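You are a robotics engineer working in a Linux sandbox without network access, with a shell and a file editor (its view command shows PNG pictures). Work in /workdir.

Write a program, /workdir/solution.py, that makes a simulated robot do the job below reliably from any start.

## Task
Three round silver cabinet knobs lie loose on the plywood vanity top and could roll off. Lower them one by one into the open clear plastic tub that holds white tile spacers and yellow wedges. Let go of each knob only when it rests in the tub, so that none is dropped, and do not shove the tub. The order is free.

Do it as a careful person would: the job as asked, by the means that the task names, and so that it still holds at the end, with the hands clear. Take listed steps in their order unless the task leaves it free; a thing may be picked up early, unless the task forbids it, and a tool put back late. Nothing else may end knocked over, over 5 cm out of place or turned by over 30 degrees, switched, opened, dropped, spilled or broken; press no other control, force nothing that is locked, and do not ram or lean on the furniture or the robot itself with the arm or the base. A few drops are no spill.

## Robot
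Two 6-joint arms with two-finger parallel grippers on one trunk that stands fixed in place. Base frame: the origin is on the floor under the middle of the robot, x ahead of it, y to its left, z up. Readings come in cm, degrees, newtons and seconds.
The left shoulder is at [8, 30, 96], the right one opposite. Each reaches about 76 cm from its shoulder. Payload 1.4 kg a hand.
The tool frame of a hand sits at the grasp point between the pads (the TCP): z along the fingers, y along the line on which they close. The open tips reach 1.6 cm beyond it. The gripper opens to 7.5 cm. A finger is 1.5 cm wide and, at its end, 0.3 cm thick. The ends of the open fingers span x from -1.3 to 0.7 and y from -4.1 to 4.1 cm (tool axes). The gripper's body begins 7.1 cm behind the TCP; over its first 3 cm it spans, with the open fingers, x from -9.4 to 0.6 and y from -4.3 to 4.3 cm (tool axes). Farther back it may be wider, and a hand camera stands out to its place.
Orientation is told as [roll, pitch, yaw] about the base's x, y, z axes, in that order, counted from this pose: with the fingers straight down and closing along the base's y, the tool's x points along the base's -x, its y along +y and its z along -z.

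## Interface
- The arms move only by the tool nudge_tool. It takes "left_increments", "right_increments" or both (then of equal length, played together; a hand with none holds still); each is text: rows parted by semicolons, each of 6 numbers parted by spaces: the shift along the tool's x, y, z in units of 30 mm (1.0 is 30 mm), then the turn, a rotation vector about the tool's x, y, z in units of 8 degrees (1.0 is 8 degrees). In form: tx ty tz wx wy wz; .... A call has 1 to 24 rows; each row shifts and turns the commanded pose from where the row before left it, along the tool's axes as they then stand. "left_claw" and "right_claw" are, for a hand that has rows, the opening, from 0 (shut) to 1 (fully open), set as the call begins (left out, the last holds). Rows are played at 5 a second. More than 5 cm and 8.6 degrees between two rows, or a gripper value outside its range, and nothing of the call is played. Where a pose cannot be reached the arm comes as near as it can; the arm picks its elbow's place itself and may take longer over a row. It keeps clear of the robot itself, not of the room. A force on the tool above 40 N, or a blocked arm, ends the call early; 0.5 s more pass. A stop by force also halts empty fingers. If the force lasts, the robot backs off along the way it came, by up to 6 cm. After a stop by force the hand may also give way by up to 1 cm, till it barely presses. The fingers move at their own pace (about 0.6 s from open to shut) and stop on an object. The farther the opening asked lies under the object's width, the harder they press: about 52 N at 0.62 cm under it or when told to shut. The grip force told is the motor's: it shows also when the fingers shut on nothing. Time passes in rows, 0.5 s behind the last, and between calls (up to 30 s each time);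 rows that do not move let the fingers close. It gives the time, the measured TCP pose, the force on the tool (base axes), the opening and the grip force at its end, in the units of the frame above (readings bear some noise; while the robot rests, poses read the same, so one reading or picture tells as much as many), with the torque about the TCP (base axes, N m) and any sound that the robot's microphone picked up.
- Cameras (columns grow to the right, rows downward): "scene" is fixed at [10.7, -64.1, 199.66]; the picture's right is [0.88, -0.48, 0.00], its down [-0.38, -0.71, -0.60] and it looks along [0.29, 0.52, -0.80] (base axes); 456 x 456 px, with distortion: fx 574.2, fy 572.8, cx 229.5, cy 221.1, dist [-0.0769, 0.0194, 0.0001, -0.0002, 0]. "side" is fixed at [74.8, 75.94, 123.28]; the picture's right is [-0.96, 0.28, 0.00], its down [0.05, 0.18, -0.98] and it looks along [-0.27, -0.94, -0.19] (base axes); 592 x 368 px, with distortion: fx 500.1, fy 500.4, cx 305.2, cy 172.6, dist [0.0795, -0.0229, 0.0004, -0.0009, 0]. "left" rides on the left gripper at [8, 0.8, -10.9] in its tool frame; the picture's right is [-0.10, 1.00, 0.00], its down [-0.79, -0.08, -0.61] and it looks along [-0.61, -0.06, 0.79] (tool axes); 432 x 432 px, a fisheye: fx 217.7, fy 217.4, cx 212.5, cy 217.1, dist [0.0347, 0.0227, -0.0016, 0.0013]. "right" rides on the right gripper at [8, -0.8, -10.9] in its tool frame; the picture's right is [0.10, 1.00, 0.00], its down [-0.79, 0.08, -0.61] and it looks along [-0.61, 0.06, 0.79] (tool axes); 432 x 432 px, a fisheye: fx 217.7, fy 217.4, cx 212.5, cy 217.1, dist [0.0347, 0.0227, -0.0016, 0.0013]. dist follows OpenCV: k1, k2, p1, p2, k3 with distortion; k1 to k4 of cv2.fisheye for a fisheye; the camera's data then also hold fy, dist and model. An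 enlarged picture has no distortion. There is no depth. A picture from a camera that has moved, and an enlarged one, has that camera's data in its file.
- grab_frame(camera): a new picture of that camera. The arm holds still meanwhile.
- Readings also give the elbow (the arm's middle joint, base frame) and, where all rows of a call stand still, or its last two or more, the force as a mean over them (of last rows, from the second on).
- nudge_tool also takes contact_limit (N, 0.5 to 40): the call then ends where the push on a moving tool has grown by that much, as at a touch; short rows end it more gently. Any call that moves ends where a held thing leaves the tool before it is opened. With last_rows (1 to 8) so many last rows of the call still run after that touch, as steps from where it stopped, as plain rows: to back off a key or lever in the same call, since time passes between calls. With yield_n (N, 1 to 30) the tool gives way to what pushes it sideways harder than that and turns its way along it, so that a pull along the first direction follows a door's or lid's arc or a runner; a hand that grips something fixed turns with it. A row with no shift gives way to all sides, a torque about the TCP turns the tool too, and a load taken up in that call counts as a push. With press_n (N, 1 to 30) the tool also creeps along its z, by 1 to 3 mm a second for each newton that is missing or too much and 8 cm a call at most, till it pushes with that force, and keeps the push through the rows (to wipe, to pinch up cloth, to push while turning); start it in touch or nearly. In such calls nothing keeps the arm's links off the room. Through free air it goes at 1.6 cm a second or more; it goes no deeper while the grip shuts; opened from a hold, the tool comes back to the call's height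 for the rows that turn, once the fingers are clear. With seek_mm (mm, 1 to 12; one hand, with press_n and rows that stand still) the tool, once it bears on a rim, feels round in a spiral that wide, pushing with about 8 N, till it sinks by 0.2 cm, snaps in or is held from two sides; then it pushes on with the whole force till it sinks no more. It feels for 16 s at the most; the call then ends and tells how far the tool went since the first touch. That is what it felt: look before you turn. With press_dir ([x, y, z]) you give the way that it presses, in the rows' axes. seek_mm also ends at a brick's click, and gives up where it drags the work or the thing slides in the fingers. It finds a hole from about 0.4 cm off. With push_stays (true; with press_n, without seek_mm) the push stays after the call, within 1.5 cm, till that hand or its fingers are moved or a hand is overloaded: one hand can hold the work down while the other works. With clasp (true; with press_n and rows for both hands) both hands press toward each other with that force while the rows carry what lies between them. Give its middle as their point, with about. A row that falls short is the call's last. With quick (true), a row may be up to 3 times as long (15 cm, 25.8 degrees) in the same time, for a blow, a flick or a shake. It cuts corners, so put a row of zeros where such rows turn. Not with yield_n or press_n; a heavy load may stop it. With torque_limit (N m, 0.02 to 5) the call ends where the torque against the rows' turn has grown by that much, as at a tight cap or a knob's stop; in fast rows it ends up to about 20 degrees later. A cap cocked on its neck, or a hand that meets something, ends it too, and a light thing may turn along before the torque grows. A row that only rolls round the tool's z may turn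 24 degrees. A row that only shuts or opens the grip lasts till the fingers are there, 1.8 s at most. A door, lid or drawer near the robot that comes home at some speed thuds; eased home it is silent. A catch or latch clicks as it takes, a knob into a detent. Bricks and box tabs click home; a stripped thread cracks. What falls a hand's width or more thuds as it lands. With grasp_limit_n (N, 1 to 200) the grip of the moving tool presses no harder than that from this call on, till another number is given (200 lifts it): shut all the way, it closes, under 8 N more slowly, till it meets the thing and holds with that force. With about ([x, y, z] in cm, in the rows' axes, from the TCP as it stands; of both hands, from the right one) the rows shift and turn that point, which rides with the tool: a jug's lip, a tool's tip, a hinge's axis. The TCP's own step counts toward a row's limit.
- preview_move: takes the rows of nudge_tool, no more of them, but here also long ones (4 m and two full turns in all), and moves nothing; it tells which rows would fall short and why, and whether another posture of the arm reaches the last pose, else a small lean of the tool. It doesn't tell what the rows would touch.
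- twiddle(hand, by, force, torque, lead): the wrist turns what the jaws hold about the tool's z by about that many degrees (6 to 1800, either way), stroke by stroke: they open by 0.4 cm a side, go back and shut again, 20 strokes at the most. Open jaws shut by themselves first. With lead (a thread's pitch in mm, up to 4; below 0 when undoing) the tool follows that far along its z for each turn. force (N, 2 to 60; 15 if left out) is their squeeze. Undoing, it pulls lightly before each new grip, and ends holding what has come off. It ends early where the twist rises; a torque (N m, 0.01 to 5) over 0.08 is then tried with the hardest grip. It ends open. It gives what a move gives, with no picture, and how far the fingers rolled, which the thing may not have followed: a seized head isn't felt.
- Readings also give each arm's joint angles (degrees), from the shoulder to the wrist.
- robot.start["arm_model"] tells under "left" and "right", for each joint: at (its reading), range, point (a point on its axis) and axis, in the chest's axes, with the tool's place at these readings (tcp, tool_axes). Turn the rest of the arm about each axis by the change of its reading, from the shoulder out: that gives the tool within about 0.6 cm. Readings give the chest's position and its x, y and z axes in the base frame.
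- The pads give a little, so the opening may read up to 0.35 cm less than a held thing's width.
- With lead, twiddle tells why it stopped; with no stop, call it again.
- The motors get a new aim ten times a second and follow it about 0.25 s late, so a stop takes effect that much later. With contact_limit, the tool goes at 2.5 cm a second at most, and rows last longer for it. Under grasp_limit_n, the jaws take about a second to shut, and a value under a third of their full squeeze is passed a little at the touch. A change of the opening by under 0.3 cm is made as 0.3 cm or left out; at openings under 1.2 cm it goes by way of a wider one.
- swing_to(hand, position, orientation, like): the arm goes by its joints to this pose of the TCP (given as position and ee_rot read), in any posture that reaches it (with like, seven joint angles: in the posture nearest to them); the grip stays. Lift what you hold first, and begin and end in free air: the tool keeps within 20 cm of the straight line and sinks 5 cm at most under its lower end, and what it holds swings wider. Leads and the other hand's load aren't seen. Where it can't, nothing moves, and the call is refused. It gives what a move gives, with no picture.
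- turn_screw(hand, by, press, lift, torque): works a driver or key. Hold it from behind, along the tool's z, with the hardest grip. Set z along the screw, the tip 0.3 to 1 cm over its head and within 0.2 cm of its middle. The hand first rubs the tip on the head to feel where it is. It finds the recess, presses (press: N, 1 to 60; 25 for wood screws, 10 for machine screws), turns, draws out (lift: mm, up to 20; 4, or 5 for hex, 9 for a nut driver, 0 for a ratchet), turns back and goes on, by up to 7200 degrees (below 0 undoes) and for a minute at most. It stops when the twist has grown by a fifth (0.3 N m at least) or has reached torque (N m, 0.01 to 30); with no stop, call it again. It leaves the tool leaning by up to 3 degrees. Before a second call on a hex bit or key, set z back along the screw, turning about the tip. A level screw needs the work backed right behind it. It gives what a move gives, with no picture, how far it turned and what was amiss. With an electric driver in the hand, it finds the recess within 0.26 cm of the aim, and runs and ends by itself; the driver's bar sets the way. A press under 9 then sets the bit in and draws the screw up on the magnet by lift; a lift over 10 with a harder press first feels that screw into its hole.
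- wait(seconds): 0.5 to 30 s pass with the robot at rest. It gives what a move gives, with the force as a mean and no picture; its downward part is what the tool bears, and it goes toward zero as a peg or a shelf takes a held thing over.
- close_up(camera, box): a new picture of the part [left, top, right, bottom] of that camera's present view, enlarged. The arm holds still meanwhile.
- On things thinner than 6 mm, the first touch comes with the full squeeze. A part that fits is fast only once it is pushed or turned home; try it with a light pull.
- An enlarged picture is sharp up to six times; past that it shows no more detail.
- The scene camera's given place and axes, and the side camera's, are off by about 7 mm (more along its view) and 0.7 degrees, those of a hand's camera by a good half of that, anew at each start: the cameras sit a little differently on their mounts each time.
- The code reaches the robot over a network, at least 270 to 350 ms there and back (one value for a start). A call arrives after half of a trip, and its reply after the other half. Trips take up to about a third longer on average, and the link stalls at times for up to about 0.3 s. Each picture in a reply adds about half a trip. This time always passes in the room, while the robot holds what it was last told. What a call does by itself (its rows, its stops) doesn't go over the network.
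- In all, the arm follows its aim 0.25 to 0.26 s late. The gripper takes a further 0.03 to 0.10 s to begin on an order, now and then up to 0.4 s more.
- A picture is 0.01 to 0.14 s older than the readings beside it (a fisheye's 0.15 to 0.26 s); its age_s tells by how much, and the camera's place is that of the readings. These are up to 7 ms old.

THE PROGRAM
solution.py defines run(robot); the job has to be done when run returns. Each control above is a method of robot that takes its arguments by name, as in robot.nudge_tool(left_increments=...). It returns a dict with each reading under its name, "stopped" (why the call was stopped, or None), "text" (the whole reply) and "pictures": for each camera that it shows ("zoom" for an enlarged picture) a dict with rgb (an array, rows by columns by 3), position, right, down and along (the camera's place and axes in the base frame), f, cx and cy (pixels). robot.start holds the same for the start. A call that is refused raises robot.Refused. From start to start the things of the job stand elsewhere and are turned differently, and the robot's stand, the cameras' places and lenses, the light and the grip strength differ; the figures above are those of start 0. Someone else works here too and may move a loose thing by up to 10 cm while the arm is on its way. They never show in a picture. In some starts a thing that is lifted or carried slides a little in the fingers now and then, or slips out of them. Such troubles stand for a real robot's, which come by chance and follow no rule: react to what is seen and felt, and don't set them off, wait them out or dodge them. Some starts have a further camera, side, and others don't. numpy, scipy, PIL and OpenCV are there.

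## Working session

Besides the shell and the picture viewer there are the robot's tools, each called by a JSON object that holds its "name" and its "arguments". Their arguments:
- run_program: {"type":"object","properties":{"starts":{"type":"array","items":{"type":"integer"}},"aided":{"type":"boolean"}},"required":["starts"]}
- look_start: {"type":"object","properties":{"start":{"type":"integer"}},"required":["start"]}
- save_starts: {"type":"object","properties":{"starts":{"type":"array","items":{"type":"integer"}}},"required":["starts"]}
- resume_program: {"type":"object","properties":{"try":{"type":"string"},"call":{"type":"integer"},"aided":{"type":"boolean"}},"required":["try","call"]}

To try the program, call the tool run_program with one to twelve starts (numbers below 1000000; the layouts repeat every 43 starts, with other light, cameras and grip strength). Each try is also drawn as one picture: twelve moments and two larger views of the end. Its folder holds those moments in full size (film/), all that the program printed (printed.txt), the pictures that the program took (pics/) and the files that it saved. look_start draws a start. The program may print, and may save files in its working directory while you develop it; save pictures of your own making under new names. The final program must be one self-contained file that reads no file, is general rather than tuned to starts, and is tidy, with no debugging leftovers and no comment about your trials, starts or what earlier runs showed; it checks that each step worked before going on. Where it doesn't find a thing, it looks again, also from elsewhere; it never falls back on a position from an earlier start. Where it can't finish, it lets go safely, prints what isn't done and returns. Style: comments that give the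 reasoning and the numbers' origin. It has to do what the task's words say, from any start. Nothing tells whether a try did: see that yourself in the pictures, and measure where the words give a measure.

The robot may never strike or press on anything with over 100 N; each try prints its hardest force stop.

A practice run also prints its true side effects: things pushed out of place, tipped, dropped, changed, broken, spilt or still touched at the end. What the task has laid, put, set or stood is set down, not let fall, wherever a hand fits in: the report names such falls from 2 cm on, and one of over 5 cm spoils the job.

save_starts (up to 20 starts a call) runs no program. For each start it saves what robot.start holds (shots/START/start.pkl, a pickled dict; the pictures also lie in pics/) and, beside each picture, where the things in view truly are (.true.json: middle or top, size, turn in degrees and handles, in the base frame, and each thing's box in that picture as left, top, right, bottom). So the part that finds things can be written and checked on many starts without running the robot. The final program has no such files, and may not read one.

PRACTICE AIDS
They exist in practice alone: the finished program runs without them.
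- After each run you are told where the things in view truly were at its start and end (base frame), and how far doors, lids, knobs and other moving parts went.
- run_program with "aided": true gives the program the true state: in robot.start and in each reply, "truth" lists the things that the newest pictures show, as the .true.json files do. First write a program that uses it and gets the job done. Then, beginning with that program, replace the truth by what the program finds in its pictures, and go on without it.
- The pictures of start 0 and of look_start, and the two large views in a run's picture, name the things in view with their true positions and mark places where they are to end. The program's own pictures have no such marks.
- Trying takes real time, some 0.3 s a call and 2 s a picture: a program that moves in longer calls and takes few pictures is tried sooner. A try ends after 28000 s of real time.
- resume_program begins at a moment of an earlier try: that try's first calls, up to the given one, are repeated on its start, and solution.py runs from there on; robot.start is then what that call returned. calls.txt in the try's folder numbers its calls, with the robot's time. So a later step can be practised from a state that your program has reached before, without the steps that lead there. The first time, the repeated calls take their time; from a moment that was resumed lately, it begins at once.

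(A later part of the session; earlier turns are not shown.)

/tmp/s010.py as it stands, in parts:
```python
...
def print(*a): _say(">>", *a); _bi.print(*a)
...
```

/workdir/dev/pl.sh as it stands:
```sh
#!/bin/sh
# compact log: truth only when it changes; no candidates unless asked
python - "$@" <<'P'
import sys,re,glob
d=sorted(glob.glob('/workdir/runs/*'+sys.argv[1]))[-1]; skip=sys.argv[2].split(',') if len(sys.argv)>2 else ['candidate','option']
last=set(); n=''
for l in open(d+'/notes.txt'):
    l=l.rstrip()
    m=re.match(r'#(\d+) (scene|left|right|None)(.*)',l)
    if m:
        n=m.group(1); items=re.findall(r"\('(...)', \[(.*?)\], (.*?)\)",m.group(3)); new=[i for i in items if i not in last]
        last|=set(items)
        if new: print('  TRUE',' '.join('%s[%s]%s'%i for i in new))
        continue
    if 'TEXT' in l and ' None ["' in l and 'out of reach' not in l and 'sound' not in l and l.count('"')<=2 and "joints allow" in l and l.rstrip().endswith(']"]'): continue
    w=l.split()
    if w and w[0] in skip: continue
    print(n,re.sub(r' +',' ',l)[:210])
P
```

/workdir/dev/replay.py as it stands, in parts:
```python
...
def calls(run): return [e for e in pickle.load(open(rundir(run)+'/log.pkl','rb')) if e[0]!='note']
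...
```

{"name": "run_program", "arguments": {"starts": [2,6,13,19], "aided": true}}

```text
start 2: the program ran to its end; ended at 261 s after 185 calls; force stops 0; side effects: none; picture: runs/015_start2/film.png
truly, at the start (base frame, cm): cabinet knob middle [58.4, 26.0, 90.8], turned 142.0 degrees; clear plastic tub middle [61.2, 5.4, 93.5], turned 14.0 degrees; cabinet knob middle [47.2, -10.0, 90.8], turned 82.0 degrees; cabinet knob middle [49.2, 7.1, 90.8], turned 167.0 degrees; construction screw middle [45.9, -19.5, 90.4], turned -88.0 degrees; construction screw middle [45.9, -19.5, 91.2], turned 92.0 degrees; construction screw middle [45.9, -19.5, 92.0], turned -88.0 degrees; construction screw middle [45.9, -19.5, 92.8], turned 91.0 degrees; construction screw middle [47.0, -20.1, 90.4], turned 92.0 degrees; construction screw middle [45.9, -19.5, 93.6], turned -88.0 degrees; construction screw middle [47.0, -20.1, 91.2], turned -88.0 degrees; construction screw middle [47.0, -20.1, 92.0], turned 92.0 degrees; construction screw middle [47.0, -20.1, 92.8], turned -88.0 degrees; construction screw middle [47.0, -20.1, 93.6], turned 91.0 degrees; construction screw middle [48.0, -19.4, 90.4], turned -89.0 degrees; construction screw middle [48.0, -19.4, 91.2], turned 92.0 degrees
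truly, at the end (base frame, cm): cabinet knob middle [62.7, 3.3, 93.7], turned 127.0 degrees; clear plastic tub middle [61.2, 5.4, 93.5], turned 13.0 degrees; cabinet knob middle [57.8, 5.4, 92.2], turned 74.0 degrees; cabinet knob middle [64.6, 6.6, 91.5], turned -178.0 degrees; construction screw middle [45.9, -19.5, 93.6], turned -88.0 degrees; construction screw middle [45.9, -19.5, 92.8], turned 91.0 degrees; construction screw middle [45.9, -19.5, 92.0], turned -88.0 degrees; construction screw middle [45.9, -19.5, 91.2], turned 92.0 degrees; bit holder middle [48.6, -21.5, 94.7], turned -88.0 degrees; construction screw middle [45.9, -19.5, 90.4], turned -88.0 degrees; construction screw middle [47.0, -20.1, 90.4], turned 92.0 degrees; screw box middle [48.5, -19.7, 98.0], turned -88.0 degrees; construction screw middle [48.0, -19.4, 93.6], turned -89.0 degrees; construction screw middle [48.0, -19.4, 92.8], turned 92.0 degrees; construction screw middle [48.0, -19.4, 92.0], turned -88.0 degrees; construction screw middle [48.0, -19.4, 91.2], turned 92.0 degrees
truly, parts that move: screw box lid turns from 0 (shut) to 168 (open) degrees: -0 at the start, -0 to -0 on the way, -0 at the end
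Setback: the tub is not seen where it was.
3 of 3 knobs were set down in the tub.

start 6: the program ran to its end; ended at 358 s after 263 calls; force stops 0; side effects: none; picture: runs/015_start6/film.png
truly, at the start (base frame, cm): cabinet knob middle [56.9, 24.5, 90.8], turned -23.0 degrees; clear plastic tub middle [66.4, -0.1, 93.5], turned -77.0 degrees; cabinet knob middle [53.6, -7.6, 90.8], turned -135.0 degrees; cabinet knob middle [48.6, 18.8, 90.8], turned 131.0 degrees; construction screw middle [50.9, -19.5, 90.4], turned -88.0 degrees; construction screw middle [50.9, -19.5, 91.2], turned 92.0 degrees; construction screw middle [50.9, -19.5, 92.0], turned -88.0 degrees; construction screw middle [52.0, -20.1, 90.4], turned 92.0 degrees; construction screw middle [50.9, -19.5, 92.8], turned 91.0 degrees; construction screw middle [52.0, -20.1, 91.2], turned -88.0 degrees; construction screw middle [50.9, -19.5, 93.6], turned -88.0 degrees; construction screw middle [52.0, -20.1, 92.0], turned 92.0 degrees; construction screw middle [52.0, -20.1, 92.8], turned -88.0 degrees; construction screw middle [52.0, -20.1, 93.6], turned 91.0 degrees; construction screw middle [53.0, -19.4, 90.4], turned -89.0 degrees; construction screw middle [53.0, -19.4, 91.2], turned 92.0 degrees
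truly, at the end (base frame, cm): cabinet knob middle [67.0, -1.3, 93.7], turned -58.0 degrees; clear plastic tub middle [66.4, -0.1, 93.5], turned -77.0 degrees; cabinet knob middle [68.9, 1.9, 93.7], turned -114.0 degrees; cabinet knob middle [70.4, -1.3, 93.6], turned 87.0 degrees
truly, parts that move: left chest top drawer slides from 0 (shut) to 412 (open) mm: 0 at the start, 0 to 0 on the way, 0 at the end; screw box lid turns from 0 (shut) to 168 (open) degrees: -0 at the start, -0 to -0 on the way, -0 at the end
3 of 3 knobs were set down in the tub.

start 13: the program ran to its end; ended at 279 s after 198 calls; force stops 0; side effects: none; picture: runs/015_start13/film.png
truly, at the start (base frame, cm): cabinet knob middle [63.6, 17.9, 90.8], turned -30.0 degrees; clear plastic tub middle [64.0, -1.2, 93.5], turned -58.0 degrees; cabinet knob middle [54.5, -16.2, 90.8], turned -177.0 degrees; cabinet knob middle [46.1, 0.2, 90.8], turned -62.0 degrees; construction screw middle [50.9, -24.5, 90.4], turned -88.0 degrees; construction screw middle [50.9, -24.5, 92.0], turned -88.0 degrees; construction screw middle [50.9, -24.5, 92.8], turned 91.0 degrees; construction screw middle [50.9, -24.5, 93.6], turned -88.0 degrees; construction screw middle [52.0, -25.1, 90.4], turned 92.0 degrees; construction screw middle [52.0, -25.1, 91.2], turned -88.0 degrees; construction screw middle [52.0, -25.1, 92.8], turned -88.0 degrees; construction screw middle [52.0, -25.1, 93.6], turned 91.0 degrees; construction screw middle [53.0, -24.4, 90.4], turned -89.0 degrees; construction screw middle [53.0, -24.4, 91.2], turned 92.0 degrees; construction screw middle [53.0, -24.4, 92.0], turned -88.0 degrees; construction screw middle [53.0, -24.4, 92.8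], turned 92.0 degrees
truly, at the end (base frame, cm): cabinet knob middle [65.7, -3.6, 93.9], turned -68.0 degrees; clear plastic tub middle [64.0, -1.2, 93.5], turned -58.0 degrees; cabinet knob middle [62.7, -0.7, 93.7], turned -96.0 degrees; cabinet knob middle [65.9, 2.0, 93.7], turned -57.0 degrees; construction screw middle [50.8, -24.9, 93.6], turned -87.0 degrees; construction screw middle [50.8, -24.9, 92.8], turned 93.0 degrees; construction screw middle [50.8, -24.9, 92.0], turned -86.0 degrees; construction screw middle [50.8, -24.9, 91.2], turned 94.0 degrees; construction screw middle [50.8, -24.9, 90.4], turned -86.0 degrees; construction screw middle [51.9, -25.4, 93.6], turned 93.0 degrees; construction screw middle [51.9, -25.4, 92.8], turned -87.0 degrees; construction screw middle [51.9, -25.4, 92.0], turned 94.0 degrees; construction screw middle [51.9, -25.5, 91.2], turned -86.0 degrees; construction screw middle [51.9, -25.5, 90.4], turned 93.0 degrees; bit holder middle [53.5, -26.8, 94.7], turned -87.0 degrees
truly, parts that move: screw box lid turns from 0 (shut) to 168 (open) degrees: -0 at the start, -0 to -0 on the way, -0 at the end
Setback: the knob may have been moved.
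3 of 3 knobs were set down in the tub.

start 19: the program ran to its end; ended at 251 s after 184 calls; force stops 0; side effects: none; picture: runs/015_start19/film.png
truly, at the start (base frame, cm): cabinet knob middle [47.4, 18.4, 90.8], turned -32.0 degrees; clear plastic tub middle [64.3, 1.2, 93.5], turned -90.0 degrees; cabinet knob middle [47.4, 0.4, 90.8], turned 84.0 degrees; cabinet knob middle [62.9, 11.7, 90.8], turned -71.0 degrees; construction screw middle [50.9, -19.5, 90.4], turned -88.0 degrees; construction screw middle [50.9, -19.5, 91.2], turned 92.0 degrees; construction screw middle [50.9, -19.5, 92.0], turned -88.0 degrees; construction screw middle [52.0, -20.1, 90.4], turned 92.0 degrees; construction screw middle [50.9, -19.5, 92.8], turned 91.0 degrees; construction screw middle [52.0, -20.1, 91.2], turned -88.0 degrees; construction screw middle [52.0, -20.1, 92.0], turned 92.0 degrees; construction screw middle [50.9, -19.5, 93.6], turned -88.0 degrees; construction screw middle [52.0, -20.1, 92.8], turned -88.0 degrees; construction screw middle [52.0, -20.1, 93.6], turned 91.0 degrees; construction screw middle [53.0, -19.4, 90.4], turned -89.0 degrees; construction screw middle [53.0, -19.4, 91.2], turned 92.0 degrees
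truly, at the end (base frame, cm): cabinet knob middle [67.4, 2.6, 93.7], turned -14.0 degrees; clear plastic tub middle [64.3, 1.2, 93.5], turned -90.0 degrees; cabinet knob middle [64.2, 2.2, 93.4], turned 110.0 degrees; cabinet knob middle [66.7, -1.1, 93.2], turned -22.0 degrees
3 of 3 knobs were set down in the tub.
```

```bash
cd /workdir; cat > dev/dist.py <<'E'
from replay import *
import re
from scipy.optimize import linear_sum_assignment as lsa
for run in sys.argv[1:]:
    L=calls(run); first={}; last={}
    for e in L:
        T=e[2].get('truth') or []
        for n in ('levelling wedge','clear plastic tub','screw box','orange rag'):
            ts=[t for t in T if t['name']==n]
            if ts and len(ts)>=len(first.get(n,[])):
                if len(ts)>len(first.get(n,[])): first[n]=ts
                last[n]=ts
    out=[]
    for n in first:
        a=np.array([t['centre'] for t in first[n]]); b=np.array([t['centre'] for t in last[n]]); D=np.linalg.norm(a[:,None]-b,axis=-1); i,j=lsa(D)
        out.append(n.split()[-1]+' '+' '.join('%.1f/%d/%d'%(D[p,q],(last[n][q]['yaw']-first[n][p]['yaw']+180)%360-180,last[n][q].get('tilt',0)) for p,q in zip(i,j)))
    print(run,' | '.join(out))
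E
cd dev; python dist.py 010_start1 010_start2 010_start4 015_start2 015_start6 015_start13 015_start19; ./pl.sh 015_start2 candidate,sight,ways,task,via,box,pick | cut -c1-170
```

```text
  TRUE cab[58.4, 26.0, 90.8]0 cle[61.2, 5.4, 93.5]14.0 cab[47.2, -10.0, 90.8]0 cab[49.2, 7.1, 90.8]0
1  mount left True [ 0.77 0.06 -0.2 ]
5  mount right True [ 0.72 0.08 -0.31]
11  tub scene <[60.01 5.99 89.6 ] yaw14 ax[0. 0.]> 0.38
18  learnt [-1.09 0.83 -0.16] [-1.49 0.52 1.39]
26  rim [-0.21 -0. -0.1 ] [-0.06 -0. 0.18] [-0.18 -0. -0.7 ]
26  shut 2.84
26  shut 2.81
  TRUE cab[49.3, 7.1, 92.4]1
31  held [-0.21 -0.01 -0.13] 0.73 0.29 2.81
31  drop [-0.75 -1.5 3.04] <[59.7 4.27 93.07] h-74 t55.0> <[ 59.7 4.27 100.83] h-74 t65.0> 1.11
  TRUE cab[58.7, 11.5, 101.7]21
35  tub sight <[60.97 5.65 89.39] yaw14 ax[-2.2 -1.5]> 0.33 <[60.01 5.99 89.6 ] yaw14 ax[0. 0.]> <[ 57.61 12.04 100.9 ] h-73 t64.3>
36  stayed <[61.25 3.5 89.6 ] yaw0 ax[0. 0.]>
36 >> Setback: the tub is not seen where it was.
  TRUE cab[49.3, 7.3, 94.9]3
40  tub scene <[59.99 5.91 89.6 ] yaw15 ax[0. 0.]> 0.29
40  drop [2.25 0.75 3.18] <[61.97 7.28 93.01] h16 t46.0> <[ 61.97 7.28 100.63] h16 t56.0> 2.14
  TRUE cab[55.1, 4.7, 102.0]13
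43  tub sight <[60.29 5.78 89.33] yaw14 ax[2.2 1.1]> 0.43 <[60.01 5.99 89.6 ] yaw14 ax[0. 0.]> <[ 54.29 5.16 101.09] h16 t55.6>
43  learnt [-1.73 0.86 -0.15] [-2.44 -0.53 2.45]
44  held [-0.21 -0.03 -0.12] 0.38 0.28 2.81
44  drop [2.25 0.75 3.18] <[62. 7.3 93.09] h16 t49.0> <[ 62. 7.3 100.71] h16 t59.0> 2.10
  TRUE cab[63.2, 6.4, 101.7]14
46  tub sight <[59.99 6.23 89.69] yaw15 ax[-0.1 -0.5]> 0.44 <[60.01 5.99 89.6 ] yaw14 ax[0. 0.]> <[ 61.94 7.32 100.97] h16 t59.2>
46  learnt [-1.7 0.69 -0.25] [-2.25 -0.36 2.13]
46  drop [2.25 0.75 3.18] <[61.98 7.33 93.09] h16 t49.0> <[ 61.98 7.33 100.71] h16 t59.0> 2.10
  TRUE cab[63.3, 6.6, 98.6]11
49  tub sight <[59.96 5.97 89.6 ] yaw15 ax[ 0. -0.1]> 0.49 <[60.01 5.99 89.6 ] yaw15 ax[0. 0.]> <[62. 7.33 97.76] h16 t55.2>
49  learnt [-1.65 0.73 -0.25] [-2.19 -0.35 2.05]
  TRUE cab[63.3, 6.6, 97.0]8
51  tub sight <[59.98 5.96 89.56] yaw15 ax[-0.1 0. ]> 0.47 <[60.01 5.99 89.6 ] yaw15 ax[0. 0.]> <[62.01 7.28 96.09] h16 t53.0>
51  learnt [-1.62 0.75 -0.22] [-2.21 -0.31 2.07]
52  held [-0.2 -0.01 -0.13] 0.29 0.25 2.81
52  lower [ 0.07 -0.02 1.33] [-0.01 -0.04 -0.33] 1.32
52  lower [-0.08 0.09 0.51] [ 0.11 -0.13 0.24] 0.52
52  lower [-0.11 0.08 0.15] [ 0.17 -0.17 0.35] 0.16
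52  lower [ 0.14 -0.05 -0.02] [-0.07 -0.04 0.26] -0.01
52  lower [ 0.18 -0.05 -0.05] [-0.11 -0.03 0.05] -0.05
52  lower [ 0.31 -0.11 -0.03] [-0.24 0.02 -0.23] -0.04
52  lower [ 0.37 -0.13 -0.05] [-0.3 0.04 -0.45] -0.07
  TRUE cle[61.2, 5.4, 93.5]13.0 cab[64.6, 6.6, 91.5]13
63  stowed <[62.16 7.33 93.48] yaw7 ax[-6.1 -2.4]> <[62.52 5.9 95.38] h39 t69.8> 0.08
64  look 0
69  tub scene <[60.13 4.49 89.6 ] yaw92 ax[0. 0.]> 0.18
75  learnt [-0.6 1.43 -0.55] [-1.05 1.66 0.86]
83  rim [-0.17 0.01 -0.13] [-0.01 0.01 0.19] [-0.29 -0.1 0.73]
83  shut 2.90
83  shut 2.87
  TRUE cab[47.1, -9.9, 92.4]0
87  held [-0.2 -0.03 -0.12] 0.49 0.31 2.87
87  drop [-1.5 0. 2.71] <[58.59 5.62 92.59] h-74 t46.0> <[ 58.59 5.62 100.68] h-74 t58.5> 0.58
  TRUE cab[56.9, 12.4, 102.4]17
90  tub sight <[60.79 7.28 89.05] yaw18 ax[-0.2 -1. ]> 0.31 <[60.01 5.99 89.6 ] yaw15 ax[0. 0.]> <[ 56.43 13.56 101.11] h-73 t57.5>
  TRUE cab[57.0, 12.4, 102.4]17
91  stayed <[61.5 6. 89.6] yaw0 ax[0. 0.]>
92  held [-0.2 -0.02 -0.08] 0.63 0.36 2.87
92  drop [-1.5 0. 2.71] <[58.57 5.65 92.61] h-74 t46.0> <[ 58.57 5.65 100.7 ] h-74 t58.5> 0.58
  TRUE cab[59.3, 5.1, 101.3]17
94  tub sight <[60.61 6.46 89.09] yaw18 ax[-0.4 0.8]> 0.22 <[60.01 5.99 89.6 ] yaw15 ax[0. 0.]> <[ 58.74 5.95 100.21] h-74 t58.0>
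94  drop [-1.5 0. 2.71] <[58.57 5.65 92.61] h-74 t46.0> <[ 58.57 5.65 100.7 ] h-74 t58.5> 0.58
  TRUE cab[59.2, 4.8, 98.7]12
97  tub sight <[60.63 6.47 89.19] yaw19 ax[-0.7 0.2]> 0.20 <[60.01 5.99 89.6 ] yaw15 ax[0. 0.]> <[58.64 5.71 97.55] h-74 t53.3>
  TRUE cab[59.1, 4.8, 96.3]9
99  tub sight <[61.05 6.5 89.27] yaw16 ax[1.5 0.7]> 0.25 <[60.01 5.99 89.6 ] yaw15 ax[0. 0.]> <[58.58 5.65 95.14] h-74 t50.0>
100  held [-0.16 -0.03 -0.13] 0.15 0.29 2.87
100  lower [-0.05 -0.11 1.19] [-0.08 -0.27 0.11] 1.21
100  lower [-0.15 -0.06 -0.08] [ 0.04 -0.27 1.13] -0.05
100  lower [-0.06 -0.02 -0.3 ] [-0.05 -0.31 1.1 ] -0.27
100  lower [-0.11 -0.04 -0.43] [ 0. -0.29 0.97] -0.40
100  lower [-0.05 -0.06 -0.49] [-0.06 -0.27 0.79] -0.47
100  lower [ 0.02 -0.08 -0.56] [-0.13 -0.24 0.61] -0.54
100  lower [ 0.07 -0.13 -0.5 ] [-0.17 -0.2 0.3 ] -0.48
  TRUE cab[58.0, 5.2, 92.2]49
111  stowed <[58.68 5.49 93.54] yaw8 ax[-2.3 3.8]> <[58.87 5.52 93.27] yaw-0 ax[-1.2 -0.6]> 0.11
112  look 0
118  tub scene <[61.92 5.63 89.6 ] yaw4 ax[0. 0.]> 0.13
122  learnt [-1.19 0.38 -0.34] [-0.98 1.96 0.72]
134  rim [-0.47 -0.15 0.25] [-0.44 0.18 0.29] [-0.2 -0.1 -0.84]
144  rim [-0.15 -0.11 -0.17] [0.08 0.1 0.17] [-0.37 -0.34 -0.8 ]
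144  shut 2.94
144  shut 2.90
  TRUE cab[58.2, 26.0, 92.4]1
149  held [-0.13 -0.01 -0.19] 0.50 0.38 2.90
149  drop [ 0.75 -3. 2.96] <[61.52 3.28 92.76] h-24 t40.0> <[ 61.52 3.28 100.6 ] h-24 t47.5> 0.87
  TRUE cab[55.1, 7.0, 101.5]6
153  tub sight <[60.35 5.03 89.49] yaw13 ax[-1.1 0.6]> 0.20 <[60.01 5.99 89.6 ] yaw15 ax[0. 0.]> <[ 54.22 6.73 100.63] h-24 t47.2>
  TRUE cab[55.0, 7.0, 101.5]6
154  stayed <[60.75 7. 89.6 ] yaw30 ax[0. 0.]>
  TRUE cab[55.0, 6.9, 101.4]6
155  held [-0.01 0.01 -0.29] 0.97 0.37 2.87
155  drop [ 0.75 -3. 2.96] <[61.69 3.17 92.8 ] h-24 t43.0> <[ 61.69 3.17 100.63] h-24 t48.0> 0.70
  TRUE cab[62.4, 3.4, 101.3]6
157  tub sight <[60.73 5.74 90.82] yaw20 ax[1.8 3.8]> 0.22 <[60.01 5.99 89.6 ] yaw15 ax[0. 0.]> <[ 61.73 3.39 100.67] h-24 t47.6>
157  drop [ 0.75 -3. 2.96] <[61.69 3.17 92.8 ] h-24 t43.0> <[ 61.69 3.17 100.63] h-24 t48.0> 0.70
  TRUE cab[62.5, 3.4, 100.1]5
160  tub sight <[60.55 5.66 90.12] yaw20 ax[1.8 3.7]> 0.22 <[60.01 5.99 89.6 ] yaw15 ax[0. 0.]> <[61.81 3.16 99.4 ] h-24 t46.1>
  TRUE cab[62.4, 3.4, 94.9]2
162  tub sight <[60.13 5.54 89.95] yaw17 ax[1.4 1.9]> 0.29 <[60.01 5.99 89.6 ] yaw15 ax[0. 0.]> <[61.54 3.25 94.18] h-23 t43.0>
163  held [ 0.03 0.01 -0.33] 0.49 0.38 2.87
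163  lower [ 0.35 -0.19 3.25] [-0.32 -0.13 -0.9 ] 3.24
163  lower [-0.21 0.1 0.66] [ 0.06 -0.33 1.44] 0.69
163  lower [-0.18 0.08 0.69] [ 0.13 -0.36 1.17] 0.71
163  lower [-0.04 -0.03 0.87] [ 0.08 -0.28 0.73] 0.90
163  lower [ 0.06 -0.07 0.41] [-0.01 -0.23 0.94] 0.44
163  lower [ 0.11 -0.05 0.17] [-0.08 -0.21 0.93] 0.20
163  lower [ 0.12 -0.07 0.16] [-0.1 -0.2 0.7] 0.18
163  lower [ 0.3 -0.14 0.13] [-0.27 -0.12 0.47] 0.15
163  lower [ 0.32 -0.12 0.11] [-0.29 -0.15 0.24] 0.13
163  lower [ 0.39 -0.15 0.15] [-0.36 -0.11 -0.05] 0.16
163  lower [ 0.39 -0.16 0.09] [-0.36 -0.1 -0.24] 0.10
  TRUE cab[62.7, 3.3, 93.7]1 cab[57.8, 5.4, 92.2]58 cab[64.6, 6.6, 91.5]12
178  stowed <[61.58 3.15 93.4 ] yaw-20 ax[-0.4 1.6]> <[61.35 3.29 92.85] yaw-0 ax[1.4 0.8]> 0.59
179  look 0
184  tub scene <[61.47 4.59 89.6 ] yaw96 ax[0. 0.]> 0.11
185 >> 3 of 3 knobs were set down in the tub.Traceback (most recent call last):
  File "/workdir/dev/dist.py", line 16, in <module>
    out.append(n.split()[-1]+' '+' '.join('%.1f/%d/%d'%(D[p,q],(last[n][q]['yaw']-first[n][p]['yaw']+180)%360-180,last[n][q].get('tilt',0)) for p,q in zip(i,j)))
                                 ~~~~~~~~^^^^^^^^^^^^^^^^^^^^^^^^^^^^^^^^^^^^^^^^^^^^^^^^^^^^^^^^^^^^^^^^^^^^^^^^^^^^^^^^^^^^^^^^^^^^^^^^^^^^^^^^^^^^^^^^^^^^^^^
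  File "/workdir/dev/dist.py", line 16, in <genexpr>
    out.append(n.split()[-1]+' '+' '.join('%.1f/%d/%d'%(D[p,q],(last[n][q]['yaw']-first[n][p]['yaw']+180)%360-180,last[n][q].get('tilt',0)) for p,q in zip(i,j)))
                                                                ~~~~~~~~~~^^^^^^^
KeyError: 'yaw'
```

```bash
cd /workdir; ls; ls src dev runs; wc -l src/*; cat mk.sh
```

```text
dev
mk.sh
pics
runs
shots
solution.py
src
src_v1
start0
v
dev:
base0.py
cand.py
common.py
dist.py
e1.py
e2.py
e3.py
e4.py
e5.py
e6.py
ed.py
exp_grip.py
geo.py
kin.py
lib.py
lib0.py
m1.py
m2.py
m3.py
m4.py
p0.py
pl.sh
replay.py
show.py
sp.py
t0.py
t1.py
t10.py
t11.py
t12.py
t13.py
t14.py
t15.py
t16.py
t2.py
t3.py
t4.py
t5.py
t6.py
t7.py
t8.py
t9.py
t_kin.py
vis0.py
vis1.py

runs:
002_start0
003_start0
004_start0
005_start1
005_start18
006_start1
006_start2
006_start3
007_start1
007_start18
007_start2
007_start3
007_start4
007_start8
008_start1
009_start0
010_start1
010_start2
010_start4
011_start2
012_start2
013_start2
014_start2
015_start13
015_start19
015_start2
015_start6

src:
a_head.py
b_vision.py
c_arm.py
d_plan.py
e_job.py
z_dev.py
  150 src/a_head.py
  438 src/b_vision.py
  257 src/c_arm.py
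  195 src/d_plan.py
  448 src/e_job.py
   38 src/z_dev.py
 1526 total
#!/bin/sh
cd /workdir/src
if [ "$1" = final ]; then cat [a-e]_*.py | grep -v '^ *note('; else cat [a-e]_*.py z_dev.py; fi > ../solution.py
python -m pyflakes ../solution.py 2>/dev/null; python -c "import ast;ast.parse(open('/workdir/solution.py').read())"; wc -l ../solution.py
```

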